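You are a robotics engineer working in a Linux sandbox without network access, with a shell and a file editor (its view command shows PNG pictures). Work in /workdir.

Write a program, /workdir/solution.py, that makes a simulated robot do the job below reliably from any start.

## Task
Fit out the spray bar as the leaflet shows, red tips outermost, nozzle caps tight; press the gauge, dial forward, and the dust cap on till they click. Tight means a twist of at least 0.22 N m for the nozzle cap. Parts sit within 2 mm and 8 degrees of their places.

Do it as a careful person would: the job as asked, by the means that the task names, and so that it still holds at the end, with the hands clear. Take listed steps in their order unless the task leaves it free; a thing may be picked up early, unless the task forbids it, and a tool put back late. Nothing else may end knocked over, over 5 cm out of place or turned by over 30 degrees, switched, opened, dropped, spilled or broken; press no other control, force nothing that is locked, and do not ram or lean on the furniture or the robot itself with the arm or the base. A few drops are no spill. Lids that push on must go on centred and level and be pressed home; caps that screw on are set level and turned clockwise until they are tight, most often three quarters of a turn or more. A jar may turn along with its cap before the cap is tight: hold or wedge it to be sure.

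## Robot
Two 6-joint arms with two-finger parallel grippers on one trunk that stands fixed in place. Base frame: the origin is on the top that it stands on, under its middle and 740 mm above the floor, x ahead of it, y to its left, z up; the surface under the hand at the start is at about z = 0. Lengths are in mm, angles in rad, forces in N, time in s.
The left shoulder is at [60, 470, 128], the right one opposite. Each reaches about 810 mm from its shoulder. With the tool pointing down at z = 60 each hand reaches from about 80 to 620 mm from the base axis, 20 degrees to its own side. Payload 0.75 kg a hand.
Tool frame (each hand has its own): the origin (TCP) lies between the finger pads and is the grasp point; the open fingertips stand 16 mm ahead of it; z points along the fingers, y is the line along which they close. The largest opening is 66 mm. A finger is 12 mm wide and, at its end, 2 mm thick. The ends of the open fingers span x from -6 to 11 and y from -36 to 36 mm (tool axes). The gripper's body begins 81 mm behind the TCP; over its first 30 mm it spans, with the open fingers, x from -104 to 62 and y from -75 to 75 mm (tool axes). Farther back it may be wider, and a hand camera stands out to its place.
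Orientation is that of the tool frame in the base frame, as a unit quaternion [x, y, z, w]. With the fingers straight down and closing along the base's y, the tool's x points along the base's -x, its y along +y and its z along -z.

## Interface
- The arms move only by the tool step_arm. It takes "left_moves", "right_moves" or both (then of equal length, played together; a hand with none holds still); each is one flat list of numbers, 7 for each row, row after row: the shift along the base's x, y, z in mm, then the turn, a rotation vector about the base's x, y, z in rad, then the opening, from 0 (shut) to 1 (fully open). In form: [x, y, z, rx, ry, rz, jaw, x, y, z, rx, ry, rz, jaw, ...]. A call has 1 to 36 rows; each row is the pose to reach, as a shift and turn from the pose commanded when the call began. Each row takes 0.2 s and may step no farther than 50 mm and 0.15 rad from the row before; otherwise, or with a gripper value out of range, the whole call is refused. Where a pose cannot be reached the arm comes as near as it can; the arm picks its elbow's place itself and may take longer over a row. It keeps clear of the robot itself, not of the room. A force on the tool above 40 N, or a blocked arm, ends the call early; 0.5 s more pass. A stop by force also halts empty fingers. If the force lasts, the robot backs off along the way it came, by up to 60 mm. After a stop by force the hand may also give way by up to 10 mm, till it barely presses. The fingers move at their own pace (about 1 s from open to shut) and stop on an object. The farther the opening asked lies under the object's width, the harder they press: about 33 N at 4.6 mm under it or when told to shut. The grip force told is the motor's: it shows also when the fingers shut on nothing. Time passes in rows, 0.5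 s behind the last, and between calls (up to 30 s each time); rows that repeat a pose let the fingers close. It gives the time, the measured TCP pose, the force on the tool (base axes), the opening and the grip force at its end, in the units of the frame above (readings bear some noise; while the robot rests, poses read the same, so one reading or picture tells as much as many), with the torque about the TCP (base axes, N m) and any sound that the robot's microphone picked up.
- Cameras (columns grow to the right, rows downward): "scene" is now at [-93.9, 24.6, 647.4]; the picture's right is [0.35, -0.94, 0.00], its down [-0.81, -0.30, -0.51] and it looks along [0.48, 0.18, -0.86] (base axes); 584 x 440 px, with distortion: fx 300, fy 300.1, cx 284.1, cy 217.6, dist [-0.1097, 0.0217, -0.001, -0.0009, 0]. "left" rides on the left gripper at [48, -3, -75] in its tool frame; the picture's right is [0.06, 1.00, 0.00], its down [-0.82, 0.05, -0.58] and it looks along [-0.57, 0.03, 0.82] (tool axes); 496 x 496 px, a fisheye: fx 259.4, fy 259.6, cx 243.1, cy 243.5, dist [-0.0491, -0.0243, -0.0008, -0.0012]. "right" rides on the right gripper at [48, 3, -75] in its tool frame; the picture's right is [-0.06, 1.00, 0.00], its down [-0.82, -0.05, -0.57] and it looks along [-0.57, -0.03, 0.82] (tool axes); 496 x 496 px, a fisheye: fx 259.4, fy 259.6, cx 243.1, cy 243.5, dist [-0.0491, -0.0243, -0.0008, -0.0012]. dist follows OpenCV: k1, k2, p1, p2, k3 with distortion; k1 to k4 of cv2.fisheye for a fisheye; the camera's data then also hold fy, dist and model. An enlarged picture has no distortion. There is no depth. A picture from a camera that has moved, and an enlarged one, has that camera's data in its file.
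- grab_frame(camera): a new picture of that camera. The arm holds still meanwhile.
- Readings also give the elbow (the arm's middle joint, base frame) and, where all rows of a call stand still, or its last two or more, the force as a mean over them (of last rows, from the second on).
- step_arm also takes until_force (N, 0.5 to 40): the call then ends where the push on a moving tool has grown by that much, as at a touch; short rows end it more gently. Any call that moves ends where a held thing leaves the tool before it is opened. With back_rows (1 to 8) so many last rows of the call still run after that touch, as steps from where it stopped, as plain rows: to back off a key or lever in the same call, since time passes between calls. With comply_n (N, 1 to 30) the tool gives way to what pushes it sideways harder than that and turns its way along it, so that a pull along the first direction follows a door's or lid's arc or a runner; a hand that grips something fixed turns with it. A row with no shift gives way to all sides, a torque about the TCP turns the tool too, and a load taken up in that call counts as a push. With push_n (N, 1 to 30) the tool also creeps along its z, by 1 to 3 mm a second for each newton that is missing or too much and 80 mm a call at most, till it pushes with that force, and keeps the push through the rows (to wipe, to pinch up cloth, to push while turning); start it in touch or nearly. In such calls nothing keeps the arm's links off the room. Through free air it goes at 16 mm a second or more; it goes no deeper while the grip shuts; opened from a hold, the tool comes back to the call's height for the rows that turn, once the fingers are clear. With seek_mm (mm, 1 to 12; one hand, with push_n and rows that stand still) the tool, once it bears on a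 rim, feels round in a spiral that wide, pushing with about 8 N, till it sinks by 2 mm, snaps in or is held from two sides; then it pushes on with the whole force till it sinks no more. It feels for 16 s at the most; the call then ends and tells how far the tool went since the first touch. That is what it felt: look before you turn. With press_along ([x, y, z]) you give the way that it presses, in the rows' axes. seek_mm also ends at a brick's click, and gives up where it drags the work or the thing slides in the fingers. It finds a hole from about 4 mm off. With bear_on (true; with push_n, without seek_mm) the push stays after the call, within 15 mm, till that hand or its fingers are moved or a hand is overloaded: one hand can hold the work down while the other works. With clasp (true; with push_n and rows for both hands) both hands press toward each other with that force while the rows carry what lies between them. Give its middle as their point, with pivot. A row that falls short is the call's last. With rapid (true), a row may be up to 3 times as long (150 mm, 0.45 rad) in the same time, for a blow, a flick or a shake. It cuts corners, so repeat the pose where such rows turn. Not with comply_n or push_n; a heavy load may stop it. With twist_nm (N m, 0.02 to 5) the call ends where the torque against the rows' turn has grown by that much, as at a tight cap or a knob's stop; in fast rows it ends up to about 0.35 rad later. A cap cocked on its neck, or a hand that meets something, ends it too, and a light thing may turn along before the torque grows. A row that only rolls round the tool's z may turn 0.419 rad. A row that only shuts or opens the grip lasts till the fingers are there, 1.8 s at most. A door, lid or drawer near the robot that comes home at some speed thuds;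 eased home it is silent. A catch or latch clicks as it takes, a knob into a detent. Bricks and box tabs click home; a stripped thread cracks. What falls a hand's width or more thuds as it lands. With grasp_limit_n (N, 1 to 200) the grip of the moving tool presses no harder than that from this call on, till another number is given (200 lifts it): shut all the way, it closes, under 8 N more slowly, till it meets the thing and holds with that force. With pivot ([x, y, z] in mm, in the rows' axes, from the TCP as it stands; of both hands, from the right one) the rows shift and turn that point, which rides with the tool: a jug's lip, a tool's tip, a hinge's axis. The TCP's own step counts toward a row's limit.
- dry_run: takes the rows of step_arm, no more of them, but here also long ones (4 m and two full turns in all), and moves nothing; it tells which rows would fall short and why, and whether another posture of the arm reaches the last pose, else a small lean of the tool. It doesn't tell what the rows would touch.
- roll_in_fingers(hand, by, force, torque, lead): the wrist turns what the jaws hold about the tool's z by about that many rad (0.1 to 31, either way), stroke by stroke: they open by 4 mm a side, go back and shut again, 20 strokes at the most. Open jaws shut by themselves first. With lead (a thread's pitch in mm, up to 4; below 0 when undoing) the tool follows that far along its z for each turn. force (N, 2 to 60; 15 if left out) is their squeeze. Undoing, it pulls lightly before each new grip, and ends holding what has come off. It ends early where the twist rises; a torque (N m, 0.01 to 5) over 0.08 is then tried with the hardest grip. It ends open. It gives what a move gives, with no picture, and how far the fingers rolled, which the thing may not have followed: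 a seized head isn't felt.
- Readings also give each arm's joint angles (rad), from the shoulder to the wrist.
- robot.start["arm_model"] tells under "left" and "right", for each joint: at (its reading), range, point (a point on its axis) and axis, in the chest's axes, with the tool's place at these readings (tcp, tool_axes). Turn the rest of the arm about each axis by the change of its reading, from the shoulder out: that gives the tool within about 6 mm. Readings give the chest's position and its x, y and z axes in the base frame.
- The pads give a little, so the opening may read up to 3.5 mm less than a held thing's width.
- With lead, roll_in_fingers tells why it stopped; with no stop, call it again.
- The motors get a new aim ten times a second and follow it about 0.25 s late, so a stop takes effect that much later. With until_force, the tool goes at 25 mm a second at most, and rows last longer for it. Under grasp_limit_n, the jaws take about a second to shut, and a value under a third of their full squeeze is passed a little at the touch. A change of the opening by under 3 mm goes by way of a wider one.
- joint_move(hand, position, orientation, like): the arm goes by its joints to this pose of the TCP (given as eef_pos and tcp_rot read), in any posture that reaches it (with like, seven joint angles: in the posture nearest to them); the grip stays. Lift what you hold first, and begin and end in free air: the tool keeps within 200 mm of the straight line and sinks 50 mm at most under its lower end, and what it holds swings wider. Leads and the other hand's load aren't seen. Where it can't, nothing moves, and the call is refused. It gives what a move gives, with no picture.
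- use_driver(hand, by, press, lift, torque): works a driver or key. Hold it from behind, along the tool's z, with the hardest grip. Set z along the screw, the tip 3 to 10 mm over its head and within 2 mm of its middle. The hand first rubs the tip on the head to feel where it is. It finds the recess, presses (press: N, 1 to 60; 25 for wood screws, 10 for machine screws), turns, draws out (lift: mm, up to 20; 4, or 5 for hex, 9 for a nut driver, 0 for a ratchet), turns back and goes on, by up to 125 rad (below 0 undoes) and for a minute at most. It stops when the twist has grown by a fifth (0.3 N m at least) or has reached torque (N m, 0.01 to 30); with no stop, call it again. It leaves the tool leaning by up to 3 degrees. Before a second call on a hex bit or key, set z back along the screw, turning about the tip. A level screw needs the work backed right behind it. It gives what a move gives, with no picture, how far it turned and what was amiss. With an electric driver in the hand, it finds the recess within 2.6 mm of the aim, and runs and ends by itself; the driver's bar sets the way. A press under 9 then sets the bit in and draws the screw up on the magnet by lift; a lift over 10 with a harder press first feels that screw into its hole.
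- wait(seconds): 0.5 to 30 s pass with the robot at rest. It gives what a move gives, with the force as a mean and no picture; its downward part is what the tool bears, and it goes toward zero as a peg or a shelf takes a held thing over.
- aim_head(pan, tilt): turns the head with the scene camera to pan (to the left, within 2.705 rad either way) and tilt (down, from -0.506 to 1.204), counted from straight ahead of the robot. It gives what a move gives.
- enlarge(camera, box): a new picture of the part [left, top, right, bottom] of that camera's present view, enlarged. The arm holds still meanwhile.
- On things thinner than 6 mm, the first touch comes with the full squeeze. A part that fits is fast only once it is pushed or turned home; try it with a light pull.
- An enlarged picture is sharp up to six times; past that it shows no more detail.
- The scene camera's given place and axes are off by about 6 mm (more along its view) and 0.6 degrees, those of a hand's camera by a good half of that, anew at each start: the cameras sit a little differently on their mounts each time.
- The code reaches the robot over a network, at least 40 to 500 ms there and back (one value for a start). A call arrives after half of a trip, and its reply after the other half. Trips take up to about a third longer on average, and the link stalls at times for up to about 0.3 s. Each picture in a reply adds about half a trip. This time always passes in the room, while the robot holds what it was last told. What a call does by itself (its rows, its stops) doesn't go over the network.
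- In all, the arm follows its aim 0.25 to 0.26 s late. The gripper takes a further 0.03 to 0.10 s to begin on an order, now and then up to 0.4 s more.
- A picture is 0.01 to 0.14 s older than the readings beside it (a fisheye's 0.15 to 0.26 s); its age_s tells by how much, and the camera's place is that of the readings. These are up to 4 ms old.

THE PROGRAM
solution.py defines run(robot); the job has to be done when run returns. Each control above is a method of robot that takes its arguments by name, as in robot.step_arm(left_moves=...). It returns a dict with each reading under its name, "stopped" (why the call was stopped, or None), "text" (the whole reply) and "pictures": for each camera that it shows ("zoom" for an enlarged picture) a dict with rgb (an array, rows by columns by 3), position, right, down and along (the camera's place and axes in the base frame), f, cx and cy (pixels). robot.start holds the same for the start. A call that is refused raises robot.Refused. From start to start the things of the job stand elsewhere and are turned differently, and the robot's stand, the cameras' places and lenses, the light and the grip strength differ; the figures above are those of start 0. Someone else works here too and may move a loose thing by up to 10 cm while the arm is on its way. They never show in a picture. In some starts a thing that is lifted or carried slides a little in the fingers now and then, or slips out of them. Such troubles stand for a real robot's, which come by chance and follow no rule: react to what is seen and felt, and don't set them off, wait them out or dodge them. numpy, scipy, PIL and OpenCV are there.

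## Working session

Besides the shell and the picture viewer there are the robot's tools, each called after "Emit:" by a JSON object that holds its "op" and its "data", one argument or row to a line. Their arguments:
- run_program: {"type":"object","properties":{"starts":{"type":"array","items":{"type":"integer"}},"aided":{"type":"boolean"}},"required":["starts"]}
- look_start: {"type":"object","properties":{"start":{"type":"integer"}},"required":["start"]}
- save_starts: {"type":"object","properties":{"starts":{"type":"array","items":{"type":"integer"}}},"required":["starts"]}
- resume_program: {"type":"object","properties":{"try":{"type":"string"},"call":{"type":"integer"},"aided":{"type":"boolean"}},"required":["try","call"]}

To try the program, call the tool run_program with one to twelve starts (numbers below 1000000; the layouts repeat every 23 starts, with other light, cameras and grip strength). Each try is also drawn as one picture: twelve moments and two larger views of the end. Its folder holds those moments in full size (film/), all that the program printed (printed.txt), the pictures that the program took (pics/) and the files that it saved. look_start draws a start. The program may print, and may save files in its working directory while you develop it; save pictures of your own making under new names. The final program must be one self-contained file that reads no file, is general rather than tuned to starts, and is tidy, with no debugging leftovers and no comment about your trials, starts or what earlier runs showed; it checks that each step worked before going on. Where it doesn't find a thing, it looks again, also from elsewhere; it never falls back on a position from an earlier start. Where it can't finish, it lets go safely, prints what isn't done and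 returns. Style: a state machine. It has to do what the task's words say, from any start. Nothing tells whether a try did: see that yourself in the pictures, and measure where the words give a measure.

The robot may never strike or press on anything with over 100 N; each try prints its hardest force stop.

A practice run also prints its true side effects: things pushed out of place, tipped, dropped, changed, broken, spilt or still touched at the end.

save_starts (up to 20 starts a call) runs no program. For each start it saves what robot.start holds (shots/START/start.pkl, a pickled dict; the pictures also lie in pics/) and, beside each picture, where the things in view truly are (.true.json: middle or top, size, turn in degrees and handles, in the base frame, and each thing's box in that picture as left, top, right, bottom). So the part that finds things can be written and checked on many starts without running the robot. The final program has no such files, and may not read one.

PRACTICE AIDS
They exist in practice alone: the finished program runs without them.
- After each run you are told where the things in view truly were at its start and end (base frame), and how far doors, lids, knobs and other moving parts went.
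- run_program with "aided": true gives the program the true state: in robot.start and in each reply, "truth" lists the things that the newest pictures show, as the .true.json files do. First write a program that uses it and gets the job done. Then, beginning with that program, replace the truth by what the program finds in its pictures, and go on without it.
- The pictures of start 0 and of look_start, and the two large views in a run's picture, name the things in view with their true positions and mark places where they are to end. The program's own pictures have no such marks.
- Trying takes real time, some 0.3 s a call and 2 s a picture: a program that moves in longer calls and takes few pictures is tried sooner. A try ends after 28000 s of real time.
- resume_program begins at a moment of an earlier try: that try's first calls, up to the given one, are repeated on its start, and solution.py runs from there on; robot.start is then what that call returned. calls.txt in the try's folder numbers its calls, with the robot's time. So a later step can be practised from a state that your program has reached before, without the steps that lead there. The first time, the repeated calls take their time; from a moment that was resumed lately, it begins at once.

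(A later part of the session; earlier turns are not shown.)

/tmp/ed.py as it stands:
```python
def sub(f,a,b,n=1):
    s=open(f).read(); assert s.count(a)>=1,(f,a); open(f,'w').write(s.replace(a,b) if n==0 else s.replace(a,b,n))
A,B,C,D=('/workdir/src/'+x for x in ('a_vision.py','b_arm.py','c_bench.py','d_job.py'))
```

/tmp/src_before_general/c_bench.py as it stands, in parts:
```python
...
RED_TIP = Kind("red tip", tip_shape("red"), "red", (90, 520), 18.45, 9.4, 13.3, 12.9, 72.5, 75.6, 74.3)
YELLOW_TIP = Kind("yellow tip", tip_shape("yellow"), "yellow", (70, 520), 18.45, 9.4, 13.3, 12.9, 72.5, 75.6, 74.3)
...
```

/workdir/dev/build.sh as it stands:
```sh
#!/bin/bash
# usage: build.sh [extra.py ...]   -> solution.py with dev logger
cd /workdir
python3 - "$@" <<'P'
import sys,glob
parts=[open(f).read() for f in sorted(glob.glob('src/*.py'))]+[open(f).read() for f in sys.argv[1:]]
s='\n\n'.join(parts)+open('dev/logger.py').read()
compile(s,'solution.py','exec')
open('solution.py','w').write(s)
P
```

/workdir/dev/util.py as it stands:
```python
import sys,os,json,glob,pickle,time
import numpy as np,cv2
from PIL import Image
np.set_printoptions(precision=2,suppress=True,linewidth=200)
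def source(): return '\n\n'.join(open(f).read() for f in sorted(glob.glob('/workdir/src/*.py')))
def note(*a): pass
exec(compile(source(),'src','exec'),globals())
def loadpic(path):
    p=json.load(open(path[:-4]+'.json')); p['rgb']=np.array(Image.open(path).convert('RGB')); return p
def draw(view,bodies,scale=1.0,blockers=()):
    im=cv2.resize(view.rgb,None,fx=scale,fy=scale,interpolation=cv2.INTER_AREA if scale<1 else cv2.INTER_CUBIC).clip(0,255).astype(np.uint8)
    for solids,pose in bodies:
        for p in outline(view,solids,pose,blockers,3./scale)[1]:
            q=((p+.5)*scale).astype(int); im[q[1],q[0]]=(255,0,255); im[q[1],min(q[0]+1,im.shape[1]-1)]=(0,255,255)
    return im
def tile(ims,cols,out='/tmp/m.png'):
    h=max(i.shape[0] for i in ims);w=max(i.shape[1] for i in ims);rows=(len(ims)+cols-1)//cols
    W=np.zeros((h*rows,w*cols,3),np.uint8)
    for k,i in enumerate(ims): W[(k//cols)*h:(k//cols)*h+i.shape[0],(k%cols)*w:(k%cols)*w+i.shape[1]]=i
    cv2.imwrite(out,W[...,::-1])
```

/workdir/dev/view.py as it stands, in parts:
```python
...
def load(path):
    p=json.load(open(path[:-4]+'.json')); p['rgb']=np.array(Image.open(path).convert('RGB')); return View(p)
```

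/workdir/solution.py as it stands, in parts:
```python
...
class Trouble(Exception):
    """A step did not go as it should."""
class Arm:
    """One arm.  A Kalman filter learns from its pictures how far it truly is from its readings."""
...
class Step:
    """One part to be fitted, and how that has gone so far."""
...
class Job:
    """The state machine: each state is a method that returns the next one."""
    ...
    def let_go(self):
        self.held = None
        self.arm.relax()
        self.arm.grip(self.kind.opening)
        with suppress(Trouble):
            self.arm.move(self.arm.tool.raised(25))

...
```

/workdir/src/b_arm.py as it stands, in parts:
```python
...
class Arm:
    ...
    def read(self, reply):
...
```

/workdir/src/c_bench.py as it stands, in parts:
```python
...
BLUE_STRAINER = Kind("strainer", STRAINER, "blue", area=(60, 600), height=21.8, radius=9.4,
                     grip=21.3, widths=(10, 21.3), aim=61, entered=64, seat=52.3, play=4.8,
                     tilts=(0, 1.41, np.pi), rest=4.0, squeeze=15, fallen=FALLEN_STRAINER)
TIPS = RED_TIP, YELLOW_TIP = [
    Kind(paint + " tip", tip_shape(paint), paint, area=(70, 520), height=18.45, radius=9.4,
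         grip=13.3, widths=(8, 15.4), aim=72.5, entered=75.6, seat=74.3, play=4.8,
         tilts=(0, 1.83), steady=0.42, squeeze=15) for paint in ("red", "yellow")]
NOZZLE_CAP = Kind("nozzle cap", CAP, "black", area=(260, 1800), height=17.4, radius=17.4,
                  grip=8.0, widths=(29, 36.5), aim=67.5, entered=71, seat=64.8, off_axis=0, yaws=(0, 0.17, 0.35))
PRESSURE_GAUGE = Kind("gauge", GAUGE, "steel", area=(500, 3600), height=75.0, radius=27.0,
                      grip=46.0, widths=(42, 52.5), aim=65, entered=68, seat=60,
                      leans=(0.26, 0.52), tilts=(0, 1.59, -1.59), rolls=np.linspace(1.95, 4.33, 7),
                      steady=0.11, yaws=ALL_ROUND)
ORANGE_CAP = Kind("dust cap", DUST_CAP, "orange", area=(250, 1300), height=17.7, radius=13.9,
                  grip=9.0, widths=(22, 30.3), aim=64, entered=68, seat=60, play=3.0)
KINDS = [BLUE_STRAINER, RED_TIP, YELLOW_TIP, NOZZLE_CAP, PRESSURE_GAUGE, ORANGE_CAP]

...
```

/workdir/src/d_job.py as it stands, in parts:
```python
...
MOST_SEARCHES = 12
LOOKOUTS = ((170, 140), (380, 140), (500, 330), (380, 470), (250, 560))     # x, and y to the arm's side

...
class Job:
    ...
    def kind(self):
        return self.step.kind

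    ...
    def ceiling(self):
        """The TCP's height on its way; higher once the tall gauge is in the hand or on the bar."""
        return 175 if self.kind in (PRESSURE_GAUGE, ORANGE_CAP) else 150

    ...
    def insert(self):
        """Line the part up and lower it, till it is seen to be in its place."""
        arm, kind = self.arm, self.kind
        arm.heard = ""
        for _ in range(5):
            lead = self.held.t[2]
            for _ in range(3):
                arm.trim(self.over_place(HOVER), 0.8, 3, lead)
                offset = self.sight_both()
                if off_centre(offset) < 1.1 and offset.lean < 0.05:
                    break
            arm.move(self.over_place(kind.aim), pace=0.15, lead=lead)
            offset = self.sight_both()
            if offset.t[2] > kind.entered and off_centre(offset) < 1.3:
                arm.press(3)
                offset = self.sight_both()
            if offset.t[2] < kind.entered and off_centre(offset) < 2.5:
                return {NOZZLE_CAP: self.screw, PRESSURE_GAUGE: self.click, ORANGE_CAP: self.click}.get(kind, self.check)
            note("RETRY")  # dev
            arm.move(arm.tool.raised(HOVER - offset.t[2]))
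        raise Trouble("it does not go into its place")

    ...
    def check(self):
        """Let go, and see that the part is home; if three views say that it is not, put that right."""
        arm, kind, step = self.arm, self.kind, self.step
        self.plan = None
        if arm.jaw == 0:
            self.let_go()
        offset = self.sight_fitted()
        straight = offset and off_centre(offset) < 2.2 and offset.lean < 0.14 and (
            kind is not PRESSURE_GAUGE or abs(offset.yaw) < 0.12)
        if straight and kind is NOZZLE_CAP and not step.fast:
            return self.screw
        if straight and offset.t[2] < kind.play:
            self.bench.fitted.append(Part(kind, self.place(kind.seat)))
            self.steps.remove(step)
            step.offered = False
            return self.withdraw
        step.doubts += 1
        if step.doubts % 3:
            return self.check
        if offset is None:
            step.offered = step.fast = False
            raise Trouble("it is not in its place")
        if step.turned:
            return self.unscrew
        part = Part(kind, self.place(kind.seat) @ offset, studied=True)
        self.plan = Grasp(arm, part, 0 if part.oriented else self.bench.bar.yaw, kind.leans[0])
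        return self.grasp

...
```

```bash
cd /workdir && cat > /tmp/t2.py <<'P'
import pickle,sys
s,a,b=sys.argv[1],int(sys.argv[2]),int(sys.argv[3])
L=pickle.load(open(f'runs/{s}/log.pkl','rb'))
print('==',s)
for i,(name,kw,r) in enumerate(L):
    if not a<=i<=b or not isinstance(r,dict): continue
    tr=[(t['centre'],t.get('tilt'),t.get('yaw',t.get('turn'))) for t in r.get('truth',[]) if 'gauge' in t['name']] if name in('enlarge','grab_frame') else ''
    print(i,name,{k:v for k,v in kw.items() if 'moves' not in k and k!='box'},r.get('clock'),r.get('left_eef_pos'),r.get('left_wrist_force'),r.get('heard',''),tr, [k for k in r if 'hear' in k or 'sound' in k])
P
grep -n "gauge" runs/022_start32/dev.txt | head -20; grep "pressed" runs/022_start*/dev.txt | cut -c1-150; for s in 0 7 17; do python3 /tmp/t2.py 023_start$s 29 40 | cut -c1-200; done
```

```text
485:579  1074 STATE survey gauge
487:580  1074 STATE choose gauge
488:581  1074 STATE inspect gauge
492:584  1079 STATE grasp gauge
496:591  1094 STATE offer gauge
500:593  1096 STATE insert gauge
507:597  1102 STATE click gauge
512:601  1112 STATE check gauge
515:606  1119 STATE withdraw gauge
runs/022_start24/dev.txt:634  1049 pressed 8 snap [-0.03 -0.02 60.42]
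runs/022_start24/dev.txt:701  1147 pressed 8 snap [-0.61  0.13 60.34]
runs/022_start26/dev.txt:639   958 pressed 8 snap [ 0.45 -0.44 59.93]
runs/022_start26/dev.txt:696  1032 pressed 8 snap [-0.27  0.07 59.8 ]
runs/022_start31/dev.txt:600  1003 pressed 8 snap [-0.18 -0.18 60.35]
runs/022_start31/dev.txt:657  1083 pressed 8 snap [-0.47  0.25 60.21]
runs/022_start32/dev.txt:598  1105 pressed 8  [-0.72  0.24 61.6 ]
runs/022_start32/dev.txt:599  1107 pressed 13  [-0.71  0.23 61.51]
runs/022_start32/dev.txt:600  1110 pressed 18  [-0.29 -0.14 61.05]
runs/022_start32/dev.txt:601  1112 pressed 24  [ 0.42 -0.43 60.18]
runs/022_start32/dev.txt:656  1204 pressed 8 snap [-0.41  0.17 60.17]
runs/022_start37/dev.txt:579  1006 pressed 8 snap [-0.58 -0.2  61.45]
runs/022_start37/dev.txt:635  1094 pressed 8 snap [-0.53  0.28 59.72]
runs/022_start39/dev.txt:606  1150 pressed 8 snap [-0.09 -0.15 60.29]
runs/022_start39/dev.txt:657  1236 pressed 8 snap [-0.61 -0.1  60.12]
== 023_start0
29 enlarge {'camera': 'left'} None None None  [([305.0, 325.0, 154.0], 5, -90.0)] []
30 step_arm {} 47.9 [298.2, 325.4, 145.9] [-0.7, -0.3, 6.3]   []
31 step_arm {} 50.1 [300.8, 323.0, 154.4] [-1.5, -2.1, 21.1] snap  ['heard']
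32 step_arm {} 51.3 [300.9, 322.9, 154.6] [-1.1, 1.2, 13.9]   []
33 step_arm {} 52.5 [300.9, 322.9, 154.6] [-6.1, 2.7, 12.8]   []
34 step_arm {} 55.1 [300.9, 322.8, 155.0] [0.0, 0.4, -0.8]   []
35 step_arm {} 56.7 [299.7, 323.2, 174.2] [2.9, -2.0, -9.9]   []
36 step_arm {} 58.9 [260.7, 295.2, 164.5] [-5.2, 9.7, -5.1]   []
37 enlarge {'camera': 'left'} None None None  [([300.0, 326.0, 98.0], 0, -96.0)] []
38 step_arm {} 62.8 [261.4, 348.8, 167.5] [9.7, -6.7, 3.1]   []
39 enlarge {'camera': 'left'} None None None  [([300.0, 326.0, 98.0], 0, -96.0)] []
40 step_arm {} 65.8 [279.1, 420.9, 301.4] [-9.3, 1.4, -9.9]   []
== 023_start7
29 step_arm {} 41.1 [297.6, 329.0, 140.8] [0.7, 0.9, 6.0]   []
30 step_arm {} 42.2 [296.2, 330.1, 138.7] [3.6, -4.9, 1.7]   []
31 step_arm {} 44.4 [300.2, 330.9, 151.0] [0.2, 0.2, 1.4] snap  ['heard']
32 step_arm {} 45.4 [300.2, 330.9, 151.2] [0.3, 0.1, -0.5]   []
33 step_arm {} 46.5 [300.2, 330.9, 151.3] [0.1, 0.0, 0.4]   []
34 step_arm {} 48.1 [300.2, 330.9, 151.4] [0.4, 0.4, -0.9]   []
35 step_arm {} 49.6 [300.1, 330.7, 175.2] [3.1, -0.5, -8.0]   []
36 step_arm {} 51.7 [257.1, 305.9, 162.0] [-5.5, 8.5, -5.8]   []
37 enlarge {'camera': 'left'} None None None  [([300.0, 326.0, 98.0], 0, -94.0)] []
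38 step_arm {} 54.6 [270.6, 427.3, 302.6] [-7.2, -0.1, -9.5]   []
== 023_start17
29 enlarge {'camera': 'left'} None None None  [([303.0, 326.0, 149.0], 0, -90.0)] []
30 step_arm {} 45.4 [304.4, 324.6, 140.3] [-0.2, -0.2, 6.4]   []
31 step_arm {} 46.7 [303.4, 325.1, 139.2] [2.5, -1.8, 3.0]   []
32 enlarge {'camera': 'left'} None None None  [([301.0, 327.0, 116.0], 1, -90.0)] []
33 step_arm {} 48.6 [302.6, 325.2, 127.5] [0.1, 0.5, 7.0]   []
34 step_arm {} 50.4 [302.3, 325.0, 126.0] [0.6, -0.2, 5.8]   []
35 step_arm {} 51.6 [302.4, 324.5, 125.1] [0.8, -0.1, 6.3] snap  ['heard']
36 step_arm {} 52.7 [302.4, 324.5, 125.0] [0.1, -0.8, 15.0]   []
37 step_arm {} 53.9 [301.7, 324.5, 123.3] [-1.2, 1.4, 2.8]   []
38 step_arm {} 55.5 [300.0, 325.2, 140.4] [2.0, -0.8, -9.2]   []
39 step_arm {} 57.8 [266.1, 297.7, 167.2] [-5.9, 9.3, -5.9]   []
40 enlarge {'camera': 'left'} None None None  [([300.0, 326.0, 98.0], 0, -90.0)] []
```

```bash
cd /workdir && python3 /tmp/t2.py 022_start32 591 606 | cut -c1-200; python3 - <<'P'
import pickle
L=pickle.load(open('/workdir/runs/022_start32/log.pkl','rb'))
for i in (596,597,598): print(i,L[i][2]['text'][:700].replace('\n',' | '))
P
```

```text
== 022_start32
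591 step_arm {} 1093.7 [326.5, 483.7, 86.9] [1.9, -1.5, -11.8]   []
592 step_arm {} 1096.2 [298.2, 327.1, 174.1] [-6.5, 7.4, -7.3]   []
593 enlarge {'camera': 'left'} None None None  [([303.0, 327.0, 153.0], 0, -90.0)] []
594 step_arm {} 1098.8 [296.0, 326.3, 141.5] [-0.4, -0.8, 5.8]   []
595 enlarge {'camera': 'left'} None None None  [([300.0, 326.0, 120.0], 0, -91.0)] []
596 step_arm {} 1101.5 [297.2, 326.4, 119.3] [-1.6, -1.4, 10.5]   []
597 enlarge {'camera': 'left'} None None None  [([300.0, 326.0, 98.0], 0, -91.0)] []
598 step_arm {'push_n': 8, 'press_along': [0, 0, -1]} 1104.6 [296.7, 327.0, 118.3] [-4.6, 1.1, 18.5]   []
599 step_arm {'push_n': 13, 'press_along': [0, 0, -1]} 1107.1 [296.7, 327.0, 118.2] [-6.2, 0.4, 17.6]   []
600 step_arm {'push_n': 18, 'press_along': [0, 0, -1]} 1109.6 [296.9, 326.8, 117.7] [-8.4, 2.5, 25.7]   []
601 step_arm {'push_n': 24, 'press_along': [0, 0, -1]} 1112.1 [297.4, 326.7, 116.8] [-11.2, 4.6, 30.5]   []
602 step_arm {} 1113.4 [297.5, 326.8, 116.4] [-5.7, -0.1, 22.6]   []
603 step_arm {} 1115.5 [297.5, 326.8, 116.6] [-2.8, -0.7, -1.1]   []
604 step_arm {} 1117.2 [296.6, 326.4, 132.0] [1.6, 0.5, -9.7]   []
605 step_arm {} 1119.1 [249.5, 326.6, 165.8] [9.0, -5.7, 0.9]   []
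606 enlarge {'camera': 'left'} None None None  [([300.0, 326.0, 98.0], 0, -91.0)] []
596 clock: 1101.5 | left_eef_pos: [297.2, 326.4, 119.3] | left_tcp_rot: [-0.002, 0.993, -0.006, 0.115] | left_wrist_force: [-1.6, -1.4, 10.5] | left_moment: [0.3, 0.41, 0.06] | left_opening: 48.8 | left_grip_force: 30.9 | left_joint angles: [0.635, -0.319, 0.0, 2.295, -0.152, 0.981, 0.71] | left_elbow: [29.9, 492.1, 432.0] | right_eef_pos: [261.8, -428.5, 316.6] | right_tcp_rot: [0.032, 0.999, -0.005, 0.016] | right_wrist_force: [0.1, 0.2, -0.4] | right_moment: [0.0, 0.01, 0.02] | right_opening: 52.0 | right_grip_force: 0.0 | right_joint angles: [0.22, -0.475, 0.0, 1.726, -0.017, 1.864, 0.278] | right_elbow: [-21.9, -488.1, 422.0] | left joints allow a turn about the tool's z of: [3.665, -2.269] | chest position: [0.1, 0.1, 128.0]
597 0.45 times; it has an f, cx and cy of its own
598 clock: 1104.6 | left_eef_pos: [296.7, 327.0, 118.3] | left_tcp_rot: [-0.002, 0.993, -0.006, 0.114] | left_wrist_force: [-4.6, 1.1, 18.5] | left_mean force: [-5.36, 1.04, 13.16] | left_moment: [0.46, 0.48, 0.1] | left_opening: 48.8 | left_grip_force: 30.7 | left_joint angles: [0.635, -0.319, 0.0, 2.297, -0.15, 0.979, 0.71] | left_elbow: [29.9, 492.1, 432.0] | right_eef_pos: [261.8, -428.5, 316.6] | right_tcp_rot: [0.032, 0.999, -0.005, 0.016] | right_wrist_force: [0.5, 0.0, -0.4] | right_mean force: [0.13, -0.03, 0.3] | right_moment: [0.01, 0.02, 0.02] | right_opening: 52.0 | right_grip_force: 0.0 | right_joint angles: [0.22, -0.475, 0.0, 1.726, -0.017, 1.864, 0.278] | right_elbow: [-21.9, -488.1, 422.0] | left joints allow a tur
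```

```bash
cd /workdir && sed -n '/^ 43 /,/^ 62 /p' runs/023_start8/dev.txt | cut -c1-170; grep -h "check " runs/022_start*/dev.txt | grep -v STATE | awk '{print}' | wc -l; for f in runs/022_start*/dev.txt; do grep -A3 "STATE check gauge\|STATE check dust" $f | grep " check \[" ; done | cut -c1-100; python3 dev/fv.py runs/023_start8 47 56 2>&1 | tail -3
```

```text
 43    66 leaflet [484.54 444.65   0.54] -0.11 1.00
 43    66 TRUE [([341.0, 293.0, 23.0], 73)]
 43    66 STATE choose gauge
 43    66 STATE search gauge
 44    66 leaflet [484.51 444.66   0.54] -0.11 1.00
 44    66 leads [array([ 648., -549.])]
 44    66 STATE choose gauge
 45    66 STATE inspect gauge
 45    66 plan right [ 647.98 -548.87    0.  ] 10.88 0.26 -15.00
 47    74 part [ 699.5  -528.19   62.37] [51.52 20.67 62.37] [134.36  88.71] 0.44 22
 47    74 TROUBLE it is not where it seemed to be
 47    74 STATE recover gauge
 51    85 STATE withdraw gauge
 52    88 STATE survey gauge
 53    88 leaflet [484.47 444.71   0.57] -0.11 1.00
 53    88 TRUE [([341.0, 293.0, 23.0], 73)]
 53    88 STATE choose gauge
 54    88 STATE inspect gauge
 54    88 plan right [ 647.98 -548.87    0.  ] -12.38 0.52 30.00
 56    93 part [ 684.04 -554.33   73.27] [36.06 -5.46 73.27] [157.11  84.5 ] 0.34 40
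 56    93 TROUBLE it is not where it seemed to be
 56    93 STATE recover gauge
 60   105 STATE withdraw gauge
 61   108 STATE survey gauge
 62   108 leaflet [484.48 444.67   0.55] -0.11 1.00
84
639  1055 check [-0.21 -0.05 -0.3 ] [0.19 0.13] 0.87 101
706  1153 check [-0.59  0.11  1.16] [ 0.83 -0.63] 1.00 55
644   964 check [ 0.11  0.04 -0.2 ] [0.12 0.07] 0.90 104
701  1036 check [-0.4  -0.14  0.8 ] [ 0.52 -0.71] 0.97 66
605  1008 check [-0.46 -0.05  0.13] [ 0.18 -1.68] 0.88 100
662  1089 check [-0.59  0.05  0.98] [ 1.31 -1.29] 0.97 58
606  1119 check [-0.17 -0.04 -0.35] [ 0.25 -1.04] 0.79 93
661  1211 check [-0.72 -0.03  0.81] [ 0.56 -2.33] 0.96 64
584  1013 check [-0.44 -0.02 -0.07] [ 0.14 -1.61] 0.87 104
640  1099 check [-0.35  0.03  0.64] [ 0.34 -0.94] 0.94 64
611  1157 check [-0.2  -0.01 -0.19] [0.26 0.43] 0.84 97
662  1243 check [-0.35 -0.02  0.69] [0.18 2.65] 0.97 68
```

```bash
cd /workdir && python3 - <<'P'
import pickle,numpy as np,cv2
L=pickle.load(open('/workdir/runs/023_start8/log.pkl','rb'))
ims=[]
for i,(n,kw,r) in enumerate(L):
    if n in('grab_frame',) and i>=43 and isinstance(r,dict):
        p=list(r['pictures'].values())[0]; print(i,kw,p['rgb'].shape)
        ims.append((i,p['rgb']))
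a=ims[0][1]
out=[cv2.resize(a,None,fx=2,fy=2,interpolation=cv2.INTER_CUBIC)]
cv2.imwrite('/tmp/m.png',out[0][...,::-1])
P
sed -n '/^ 62 /,$p' runs/023_start8/dev.txt | cut -c1-150 | head -40
```

```text
43 {'camera': 'scene'} (440, 584, 3)
44 {'camera': 'scene'} (440, 584, 3)
53 {'camera': 'scene'} (440, 584, 3)
62 {'camera': 'scene'} (440, 584, 3)
65 {'camera': 'left'} (496, 496, 3)
68 {'camera': 'left'} (496, 496, 3)
71 {'camera': 'left'} (496, 496, 3)
74 {'camera': 'left'} (496, 496, 3)
77 {'camera': 'left'} (496, 496, 3)
81 {'camera': 'right'} (496, 496, 3)
84 {'camera': 'right'} (496, 496, 3)
87 {'camera': 'right'} (496, 496, 3)
90 {'camera': 'right'} (496, 496, 3)
93 {'camera': 'right'} (496, 496, 3)
95 {'camera': 'scene'} (440, 584, 3)
 62   108 leaflet [484.48 444.67   0.55] -0.11 1.00
 62   108 TRUE [([341.0, 293.0, 23.0], 73)]
 62   108 STATE choose gauge
 62   108 STATE search gauge
 71   119 climb 268.00 [200.0]
 72   119 climb 268.00 [200.0]
 78   129 leads []
 78   129 STATE choose gauge
 78   129 STATE search gauge
 94   148 leads []
 94   148 STATE choose gauge
 94   148 STATE search gauge
 95   148 leaflet [484.44 444.74   0.58] -0.11 1.00
 95   148 leads [array([ 648., -547.])]
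 95   148 STATE choose gauge
 95   148 STATE search gauge
 95   148 TROUBLE none is to be found within reach
 95   148 STATE recover gauge
 99   157 STATE withdraw gauge
```

View /tmp/m.png

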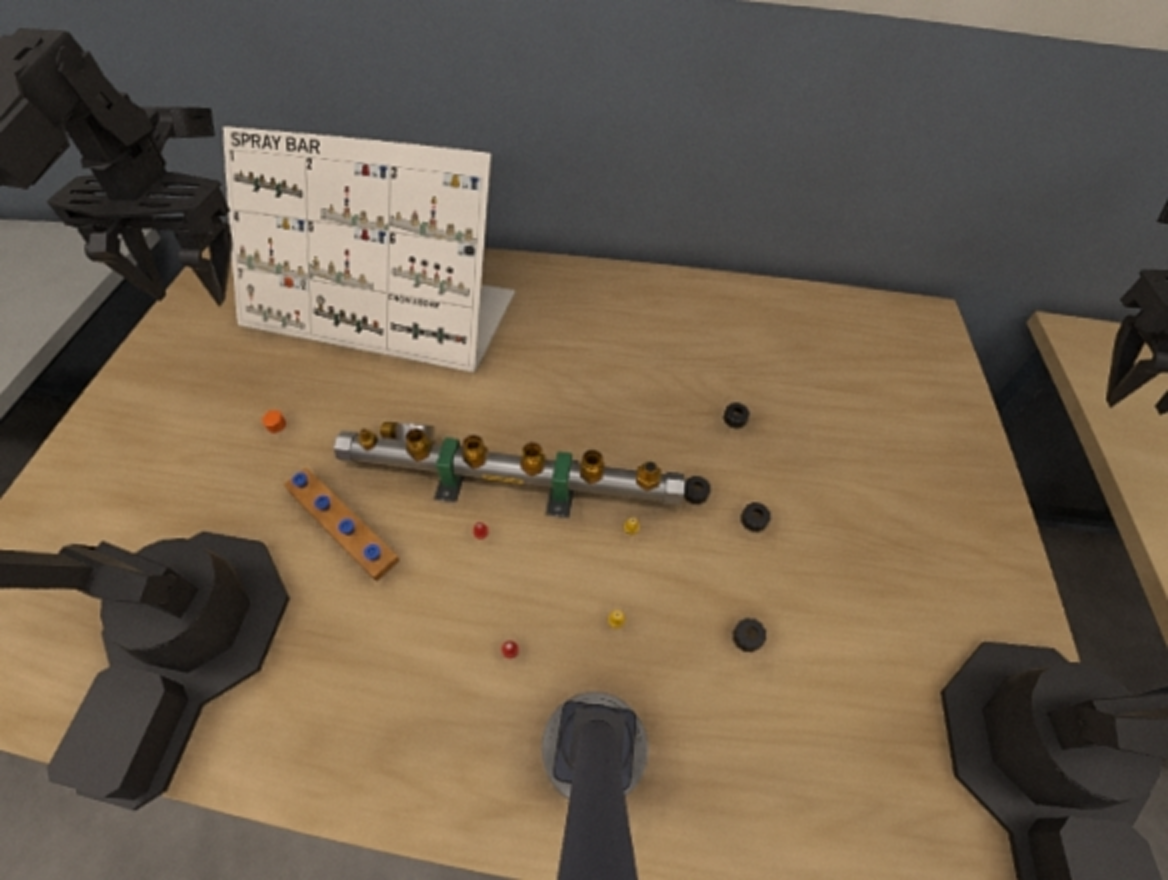

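```bash
cd /workdir && python3 - <<'P'
import pickle,numpy as np,cv2
L=pickle.load(open('/workdir/runs/023_start8/log.pkl','rb'))
ims=[list(L[i][2]['pictures'].values())[0]['rgb'] for i in (65,68,71,74,77,84)]
out=np.vstack([np.hstack(ims[:3]),np.hstack(ims[3:])])
cv2.imwrite('/tmp/m.png',out[...,::-1])
P
```

```text
(no output)
```

View /tmp/m.png

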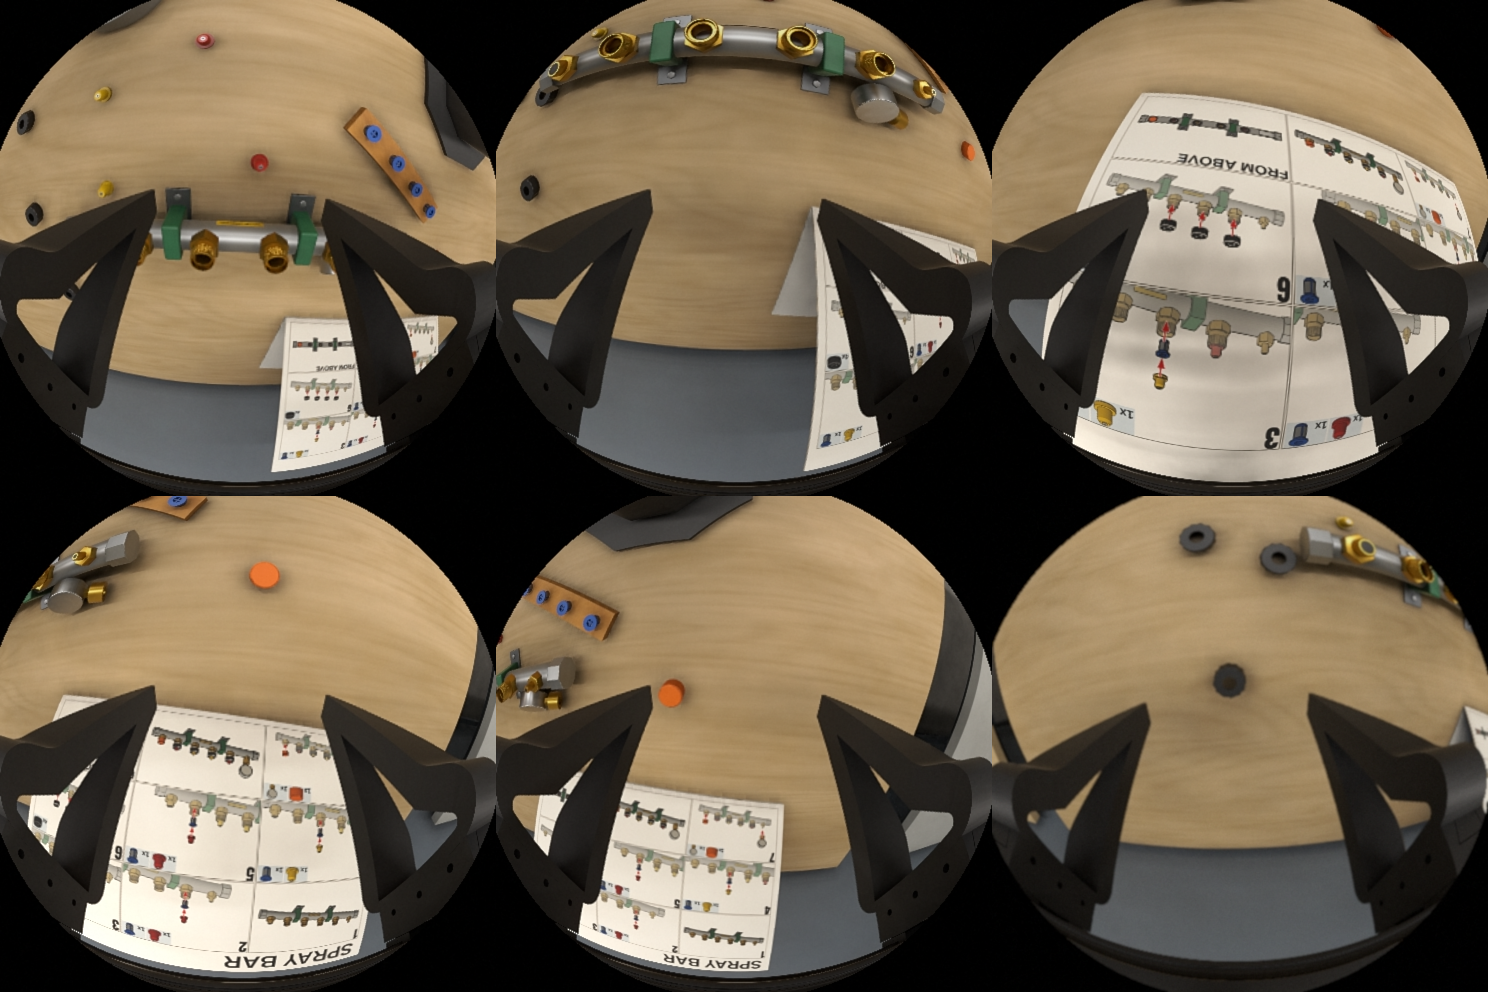

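```bash
cd /workdir && cat dev/util.py | head -40 && cat dev/fv.py | head -50 && cat dev/an33.py
```

```text
import sys,os,json,glob,pickle,time
import numpy as np,cv2
from PIL import Image
np.set_printoptions(precision=2,suppress=True,linewidth=200)
def source(): return '\n\n'.join(open(f).read() for f in sorted(glob.glob('/workdir/src/*.py')))
def note(*a): pass
exec(compile(source(),'src','exec'),globals())
def loadpic(path):
    p=json.load(open(path[:-4]+'.json')); p['rgb']=np.array(Image.open(path).convert('RGB')); return p
def draw(view,bodies,scale=1.0,blockers=()):
    im=cv2.resize(view.rgb,None,fx=scale,fy=scale,interpolation=cv2.INTER_AREA if scale<1 else cv2.INTER_CUBIC).clip(0,255).astype(np.uint8)
    for solids,pose in bodies:
        for p in outline(view,solids,pose,blockers,3./scale)[1]:
            q=((p+.5)*scale).astype(int); im[q[1],q[0]]=(255,0,255); im[q[1],min(q[0]+1,im.shape[1]-1)]=(0,255,255)
    return im
def tile(ims,cols,out='/tmp/m.png'):
    h=max(i.shape[0] for i in ims);w=max(i.shape[1] for i in ims);rows=(len(ims)+cols-1)//cols
    W=np.zeros((h*rows,w*cols,3),np.uint8)
    for k,i in enumerate(ims): W[(k//cols)*h:(k//cols)*h+i.shape[0],(k%cols)*w:(k%cols)*w+i.shape[1]]=i
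    cv2.imwrite(out,W[...,::-1])
from util import *
def solids_of(n):
    if n=='BAR': return BAR
    if n=='SHEET': return [SHEET]
    if n=='FALLEN': return FALLEN_STRAINER
    if isinstance(n,str): return [k.shape for k in KINDS if k.name==n][0]
    return finger_shape(n)
class Run:
    def __init__(s,d):
        d=d if os.path.isdir(d) else '/workdir/runs/'+d
        s.L=pickle.load(open(d+'/log.pkl','rb')); s.F=pickle.load(open(d+'/fits.pkl','rb'))
    def pic(s,c): return list(s.L[c][2]['pictures'].values())[0] if s.L[c][0]=='enlarge' else s.L[c][2]['pictures'][s.L[c][1]['camera']]
    def fits(s,c): return [f for f in s.F if f['call']==c]
    def args(s,f): return dict(views=[View(s.pic(f['call']),Pose(*f['view']))],solids=solids_of(f['solids']),guess=Pose(*f['guess']),prior=f['prior'],blockers=[(solids_of(n),Pose(*p)) for n,p in f['blockers']],radius=f['radius'],reaches=f['reaches'])
    def image(s,c,scale=1.,over=True):
        im=cv2.resize(s.pic(c)['rgb'],None,fx=scale,fy=scale,interpolation=cv2.INTER_AREA if scale<1 else cv2.INTER_CUBIC).copy()
        best={}
        for f in s.fits(c):
            if f['solids'] not in best or f['share']*f['count']>best[f['solids']]['share']*best[f['solids']]['count']: best[f['solids']]=f
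        for f in best.values() if over else []:
            a=s.args(f)
            for p in outline(a['views'][0],a['solids'],Pose(*f['pose']),a['blockers'],4./scale)[1]:
                q=((p+.5)*scale).astype(int); im[q[1],q[0]]=(255,0,255); im[q[1],min(q[0]+1,im.shape[1]-1)]=(0,255,255)
        cv2.putText(im,str(c),(4,16),0,.5,(255,255,255),1)
        return im
if __name__=='__main__':
    ims=[];scale=float(os.environ.get('S',1));R=None
    for a in sys.argv[1:]:
        if 'start' in a: R=Run(a)
        else: ims.append(R.image(int(a.rstrip('n')),scale,not a.endswith('n')))
    tile(ims,int(os.environ.get('C',3)))
from fv import *
import ast,re
# re-run recognise on recorded first looks at the gauge
ims=[]
for d in sys.argv[1:]:
    R=Run(d); seen=set()
    for c in sorted({f['call'] for f in R.F if f['solids']=='gauge'}):
        fs=R.fits(c)
        if len(fs)<20: continue
        T=[x for x in R.L[c][2].get('truth',[]) if 'gauge' in x['name']]
        if not T or tuple(T[0]['centre']) in seen: continue
        seen.add(tuple(T[0]['centre']))
        a=R.args(fs[0]); t=time.time(); m=recognise(a['views'][0],Part(PRESSURE_GAUGE,a['guess']),a['blockers']); p=Part(PRESSURE_GAUGE,m.pose)
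        print(d,c,T[0]['centre'],T[0]['tilt'],'->',p.middle.round(),'%.0f share %.2f %d  %.1fs'%(np.degrees(m.pose.lean),m.share,m.count,time.time()-t))
        ims.append(draw(a['views'][0],[(GAUGE,m.pose)],.7))
tile(ims,5)
```

```bash
cd /workdir && python3 - <<'P'
exec(open('/tmp/ed.py').read())
sub(D,"LOOKOUTS = ((170, 140), (380, 140), (500, 330), (380, 470), (250, 560))     # x, and y to the arm's side",
      "LOOKOUTS = ((170, 140), (380, 140), (380, 300), (500, 330), (380, 470), (250, 560))     # x; y to the arm's side")
sub(C,"KINDS = [BLUE_STRAINER, RED_TIP, YELLOW_TIP, NOZZLE_CAP, PRESSURE_GAUGE, ORANGE_CAP]",
      "LATCHING = [PRESSURE_GAUGE, ORANGE_CAP]\nKINDS = [BLUE_STRAINER, *TIPS, NOZZLE_CAP, *LATCHING]")
sub(D,"return 175 if self.kind in (PRESSURE_GAUGE, ORANGE_CAP) else 150","return 175 if self.kind in LATCHING else 150")
sub(D,"return {NOZZLE_CAP: self.screw, PRESSURE_GAUGE: self.click, ORANGE_CAP: self.click}.get(kind, self.check)",
      "return self.screw if kind is NOZZLE_CAP else self.click if kind in LATCHING else self.check")
sub(D,"        if straight and offset.t[2] < kind.play:\n","        if straight and offset.t[2] < kind.play and (step.fast or kind not in LATCHING):\n")
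P
grep -n "LATCHING" src/*.py
```

```text
src/c_bench.py:65:LATCHING = [PRESSURE_GAUGE, ORANGE_CAP]
src/c_bench.py:66:KINDS = [BLUE_STRAINER, *TIPS, NOZZLE_CAP, *LATCHING]
src/d_job.py:109:        return 175 if self.kind in LATCHING else 150
src/d_job.py:463:                return self.screw if kind is NOZZLE_CAP else self.click if kind in LATCHING else self.check
src/d_job.py:528:        if straight and offset.t[2] < kind.play and (step.fast or kind not in LATCHING):
```

```bash
cd /workdir && cat > dev/x7.py <<'P'
# latching parts: first let go before the click; then the first click goes unheard
def leaflet_steps():
    return [Step(PRESSURE_GAUGE, 176), Step(ORANGE_CAP, -176)]
_seen = {}
_click = Job.click
def click(self):
    n = _seen[self.kind] = _seen.get(self.kind, 0) + 1
    if n == 1:
        self.let_go(); raise Trouble('let go early')
    if n == 2:
        Arm.clicked = property(lambda s: False)
        try: return _click(self)
        finally: Arm.clicked = _clicked
    return _click(self)
_clicked = Arm.clicked
Job.click = click
P
dev/build.sh dev/x7.py && wc -l solution.py
```

```text
1713 solution.py
```

Emit:
{"op": "run_program", "data": {
  "starts": [2,5,12],
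  "aided": true
}}

```text
start 2: the program ran to its end; ended at 232 s after 179 calls; force stops 0; side effects: none; picture: runs/024_start2/film.png
truly, at the start (base frame, mm): blue strainer middle [187.0, 381.0, 16.0], turned -118.0 degrees; blue strainer middle [163.0, 337.0, 16.0], turned -118.0 degrees; blue strainer middle [139.0, 293.0, 16.0], turned -118.0 degrees; blue strainer middle [115.0, 249.0, 16.0], turned -118.0 degrees; red cone tip middle [122.0, 166.0, 10.0], turned -98.0 degrees; yellow cone tip middle [216.0, -36.0, 10.0], turned -61.0 degrees; yellow cone tip middle [280.0, -90.0, 10.0], turned -68.0 degrees; red cone tip middle [173.0, 56.0, 10.0], turned -114.0 degrees; nozzle cap middle [106.0, -175.0, 9.0], turned -55.0 degrees; nozzle cap middle [134.0, -42.0, 9.0], turned -54.0 degrees; nozzle cap middle [451.0, -50.0, 9.0], turned -122.0 degrees; nozzle cap middle [384.0, -238.0, 9.0], turned -116.0 degrees; pressure gauge middle [286.0, 449.0, 38.0], turned -100.0 degrees; orange dust cap middle [216.0, 509.0, 9.0], turned -124.0 degrees; leaflet middle [489.0, 373.0, 133.0], turned -102.0 degrees; strainer rack middle [151.0, 315.0, 7.0], turned -118.0 degrees
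truly, at the end (base frame, mm): blue strainer middle [187.0, 381.0, 16.0], turned -118.0 degrees; blue strainer middle [163.0, 337.0, 16.0], turned -118.0 degrees; blue strainer middle [139.0, 293.0, 16.0], turned -118.0 degrees; blue strainer middle [115.0, 249.0, 16.0], turned -118.0 degrees; red cone tip middle [122.0, 166.0, 10.0], turned -98.0 degrees; yellow cone tip middle [216.0, -36.0, 10.0], turned -61.0 degrees; yellow cone tip middle [280.0, -90.0, 10.0], turned -68.0 degrees; red cone tip middle [173.0, 56.0, 10.0], turned -114.0 degrees; nozzle cap middle [106.0, -175.0, 9.0], turned -55.0 degrees; nozzle cap middle [134.0, -42.0, 9.0], turned -54.0 degrees; nozzle cap middle [451.0, -50.0, 9.0], turned -122.0 degrees; nozzle cap middle [384.0, -238.0, 9.0], turned -116.0 degrees; pressure gauge middle [300.0, 326.0, 98.0], turned -90.0 degrees; orange dust cap middle [300.0, -26.0, 71.0], turned -179.0 degrees; leaflet middle [489.0, 373.0, 133.0], turned -102.0 degrees; strainer rack middle [151.0, 315.0, 7.0], turned -118.0 degrees
gauge: let go early
gauge: it is not seen in the fingers
dust cap: let go early

start 5: the program ran to its end; ended at 217 s after 175 calls; force stops 0; side effects: none; picture: runs/024_start5/film.png
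truly, at the start (base frame, mm): blue strainer middle [235.0, 408.0, 16.0], turned -118.0 degrees; blue strainer middle [212.0, 364.0, 16.0], turned -118.0 degrees; blue strainer middle [189.0, 320.0, 16.0], turned -118.0 degrees; blue strainer middle [165.0, 276.0, 16.0], turned -118.0 degrees; red cone tip middle [261.0, 14.0, 10.0], turned -127.0 degrees; yellow cone tip middle [110.0, -10.0, 10.0], turned -62.0 degrees; yellow cone tip middle [182.0, -81.0, 10.0], turned -114.0 degrees; red cone tip middle [132.0, 112.0, 10.0], turned -78.0 degrees; nozzle cap middle [132.0, -69.0, 9.0], turned -75.0 degrees; nozzle cap middle [218.0, -144.0, 9.0], turned -105.0 degrees; nozzle cap middle [393.0, -67.0, 9.0], turned -90.0 degrees; nozzle cap middle [282.0, -153.0, 9.0], turned -86.0 degrees; pressure gauge middle [303.0, 416.0, 38.0], turned -116.0 degrees; orange dust cap middle [314.0, 529.0, 9.0], turned -115.0 degrees; leaflet middle [505.0, 347.0, 133.0], turned -106.0 degrees; strainer rack middle [200.0, 342.0, 7.0], turned -118.0 degrees
truly, at the end (base frame, mm): blue strainer middle [235.0, 408.0, 16.0], turned -118.0 degrees; blue strainer middle [212.0, 364.0, 16.0], turned -118.0 degrees; blue strainer middle [189.0, 320.0, 16.0], turned -118.0 degrees; blue strainer middle [165.0, 276.0, 16.0], turned -118.0 degrees; red cone tip middle [261.0, 14.0, 10.0], turned -127.0 degrees; yellow cone tip middle [110.0, -10.0, 10.0], turned -62.0 degrees; yellow cone tip middle [182.0, -81.0, 10.0], turned -114.0 degrees; red cone tip middle [132.0, 112.0, 10.0], turned -78.0 degrees; nozzle cap middle [132.0, -69.0, 9.0], turned -75.0 degrees; nozzle cap middle [218.0, -144.0, 9.0], turned -105.0 degrees; nozzle cap middle [393.0, -67.0, 9.0], turned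 -90.0 degrees; nozzle cap middle [282.0, -153.0, 9.0], turned -86.0 degrees; pressure gauge middle [300.0, 326.0, 98.0], turned -91.0 degrees; orange dust cap middle [300.0, -26.0, 71.0], turned 74.0 degrees; strainer rack middle [200.0, 342.0, 7.0], turned -118.0 degrees; leaflet middle [505.0, 347.0, 133.0], turned -106.0 degrees
gauge: let go early
dust cap: let go early

start 12: the program ran to its end; ended at 316 s after 182 calls; force stops 0; side effects: none; picture: runs/024_start12/film.png
truly, at the start (base frame, mm): blue strainer middle [146.0, 280.0, 16.0], turned -92.0 degrees; blue strainer middle [144.0, 230.0, 16.0], turned -92.0 degrees; blue strainer middle [143.0, 180.0, 16.0], turned -92.0 degrees; blue strainer middle [141.0, 130.0, 16.0], turned -92.0 degrees; red cone tip middle [253.0, 160.0, 10.0], turned -90.0 degrees; yellow cone tip middle [133.0, -50.0, 10.0], turned -112.0 degrees; yellow cone tip middle [107.0, 38.0, 10.0], turned -67.0 degrees; red cone tip middle [248.0, 10.0, 10.0], turned -118.0 degrees; nozzle cap middle [87.0, -154.0, 9.0], turned -83.0 degrees; nozzle cap middle [347.0, -6.0, 9.0], turned -65.0 degrees; nozzle cap middle [418.0, -123.0, 9.0], turned -66.0 degrees; nozzle cap middle [352.0, -96.0, 9.0], turned -69.0 degrees; pressure gauge middle [294.0, 425.0, 38.0], turned -92.0 degrees; orange dust cap middle [135.0, 346.0, 9.0], turned -65.0 degrees; leaflet middle [495.0, 330.0, 133.0], turned -105.0 degrees; strainer rack middle [143.0, 205.0, 7.0], turned -92.0 degrees
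truly, at the end (base frame, mm): blue strainer middle [146.0, 280.0, 16.0], turned -92.0 degrees; blue strainer middle [144.0, 230.0, 16.0], turned -92.0 degrees; blue strainer middle [143.0, 180.0, 16.0], turned -92.0 degrees; blue strainer middle [141.0, 130.0, 16.0], turned -92.0 degrees; red cone tip middle [253.0, 160.0, 10.0], turned -90.0 degrees; yellow cone tip middle [133.0, -50.0, 10.0], turned -112.0 degrees; yellow cone tip middle [107.0, 38.0, 10.0], turned -67.0 degrees; red cone tip middle [248.0, 10.0, 10.0], turned -118.0 degrees; nozzle cap middle [87.0, -154.0, 9.0], turned -83.0 degrees; nozzle cap middle [347.0, -6.0, 9.0], turned -65.0 degrees; nozzle cap middle [418.0, -123.0, 9.0], turned -66.0 degrees; nozzle cap middle [352.0, -96.0, 9.0], turned -69.0 degrees; pressure gauge middle [300.0, 326.0, 98.0], turned -90.0 degrees; orange dust cap middle [300.0, -26.0, 71.0], turned -141.0 degrees; leaflet middle [495.0, 330.0, 133.0], turned -105.0 degrees; strainer rack middle [143.0, 205.0, 7.0], turned -92.0 degrees
gauge: let go early
dust cap: let go early
```

```bash
cd /workdir && grep -v "bar \|held \|leaflet\|plan\|part \|opening\|grasp miss" runs/024_start5/dev.txt | tail -32 | cut -c1-130; sed -i "s/if 'gauge' in t\['name'\]/if (sys.argv[4] if len(sys.argv)>4 else 'gauge') in t['name']/; s/r.get('left_eef_pos'),r.get('left_wrist_force')/r.get('left_eef_pos'),r.get('left_wrist_force')/" /tmp/t2.py; python3 /tmp/t2.py 024_start5 160 175 dust | cut -c1-170
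```

```text
103   124 STATE withdraw dust cap
104   128 STATE survey dust cap
105   128 STATE choose dust cap
106   128 STATE inspect dust cap
109   134 STATE grasp dust cap
120   147 STATE offer dust cap
122   150 offset [ -0.04   1.59 156.11] [ -0.52  -2.43 -75.43]
122   150 STATE insert dust cap
127   156 offset [ 0.72  0.12 82.57] [ -0.4    0.37 -76.19]
129   157 offset [ 0.14 -0.05 66.23] [  0.3    1.03 -76.3 ]
129   157 STATE click dust cap
132   162 TROUBLE let go early
132   162 STATE recover dust cap
136   166 STATE check dust cap
138   168 check [-0.31  0.15  1.81] [0.19 0.7 ] 0.97 60
138   168 STATE check dust cap
140   171 check [-0.46  0.03  1.52] [0.54 0.91] 0.98 56
140   171 STATE grasp dust cap
150   184 STATE offer dust cap
152   185 offset [  1.11   2.27 155.38] [-0.45 -0.88 -1.46]
152   185 STATE insert dust cap
161   195 offset [ 0.08 -0.19 83.34] [ 0.26  0.58 -1.6 ]
163   196 offset [ 0.1   0.56 67.41] [ 0.75 -0.14 -1.66]
163   196 STATE click dust cap
164   199 pressed 8 snap [-0.07  0.27 61.52]
165   201 pressed 13 snap [ 0.06  0.25 61.39]
166   203 pressed 18 snap [ 0.19  0.23 61.15]
167   205 pressed 24 snap [ 0.69  0.25 58.61]
169   207 offset [-0.81 -0.63 62.89] [-0.61 -0.07 -2.2 ]
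169   207 STATE check dust cap
174   213 check [-0.35 -0.5   2.44] [0.68 1.93] 0.98 58
174   213 STATE withdraw dust cap
== 024_start5
160 step_arm {} 194.7 [271.4, 438.4, 316.2] [0.5, 0.6, -0.5]   []
161 enlarge {'camera': 'right'} None None None  [([301.0, -26.0, 92.0], 1, 77.0)] []
162 step_arm {} 196.5 [271.4, 438.4, 316.3] [0.4, -0.4, -0.5]   []
163 enlarge {'camera': 'right'} None None None  [([301.0, -26.0, 75.0], 1, 78.0)] []
164 step_arm {'push_n': 8, 'press_along': [0, 0, -1]} 198.8 [271.4, 438.4, 316.3] [1.1, -1.0, 0.2] snap  ['heard']
165 step_arm {'push_n': 13, 'press_along': [0, 0, -1]} 201.0 [271.4, 438.4, 316.3] [1.3, -0.2, 1.0]   []
166 step_arm {'push_n': 18, 'press_along': [0, 0, -1]} 203.1 [271.3, 438.4, 316.3] [-0.4, -0.4, -0.1]   []
167 step_arm {'push_n': 24, 'press_along': [0, 0, -1]} 205.3 [271.3, 438.4, 316.3] [0.2, -0.4, 0.3]   []
168 step_arm {'push_n': 4, 'press_along': [0, 0, 1]} 207.4 [271.3, 438.4, 316.3] [0.3, 0.2, 0.1] pop  ['heard']
169 enlarge {'camera': 'right'} None None None  [([300.0, -27.0, 72.0], 0, 73.0)] []
170 step_arm {} 208.6 [271.3, 438.4, 316.4] [1.3, 0.3, -0.2]   []
171 step_arm {} 210.0 [271.3, 438.4, 316.4] [0.3, -0.4, 0.2]   []
172 step_arm {} 211.3 [271.3, 438.4, 316.4] [-0.2, 0.0, -0.2]   []
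173 step_arm {} 212.7 [271.3, 438.4, 316.4] [1.0, 0.3, 0.1]   []
174 enlarge {'camera': 'right'} None None None  [([300.0, -26.0, 71.0], 0, 74.0)] []
175 step_arm {} 216.7 [271.3, 438.4, 316.4] [0.6, 0.4, 0.4]   []
```

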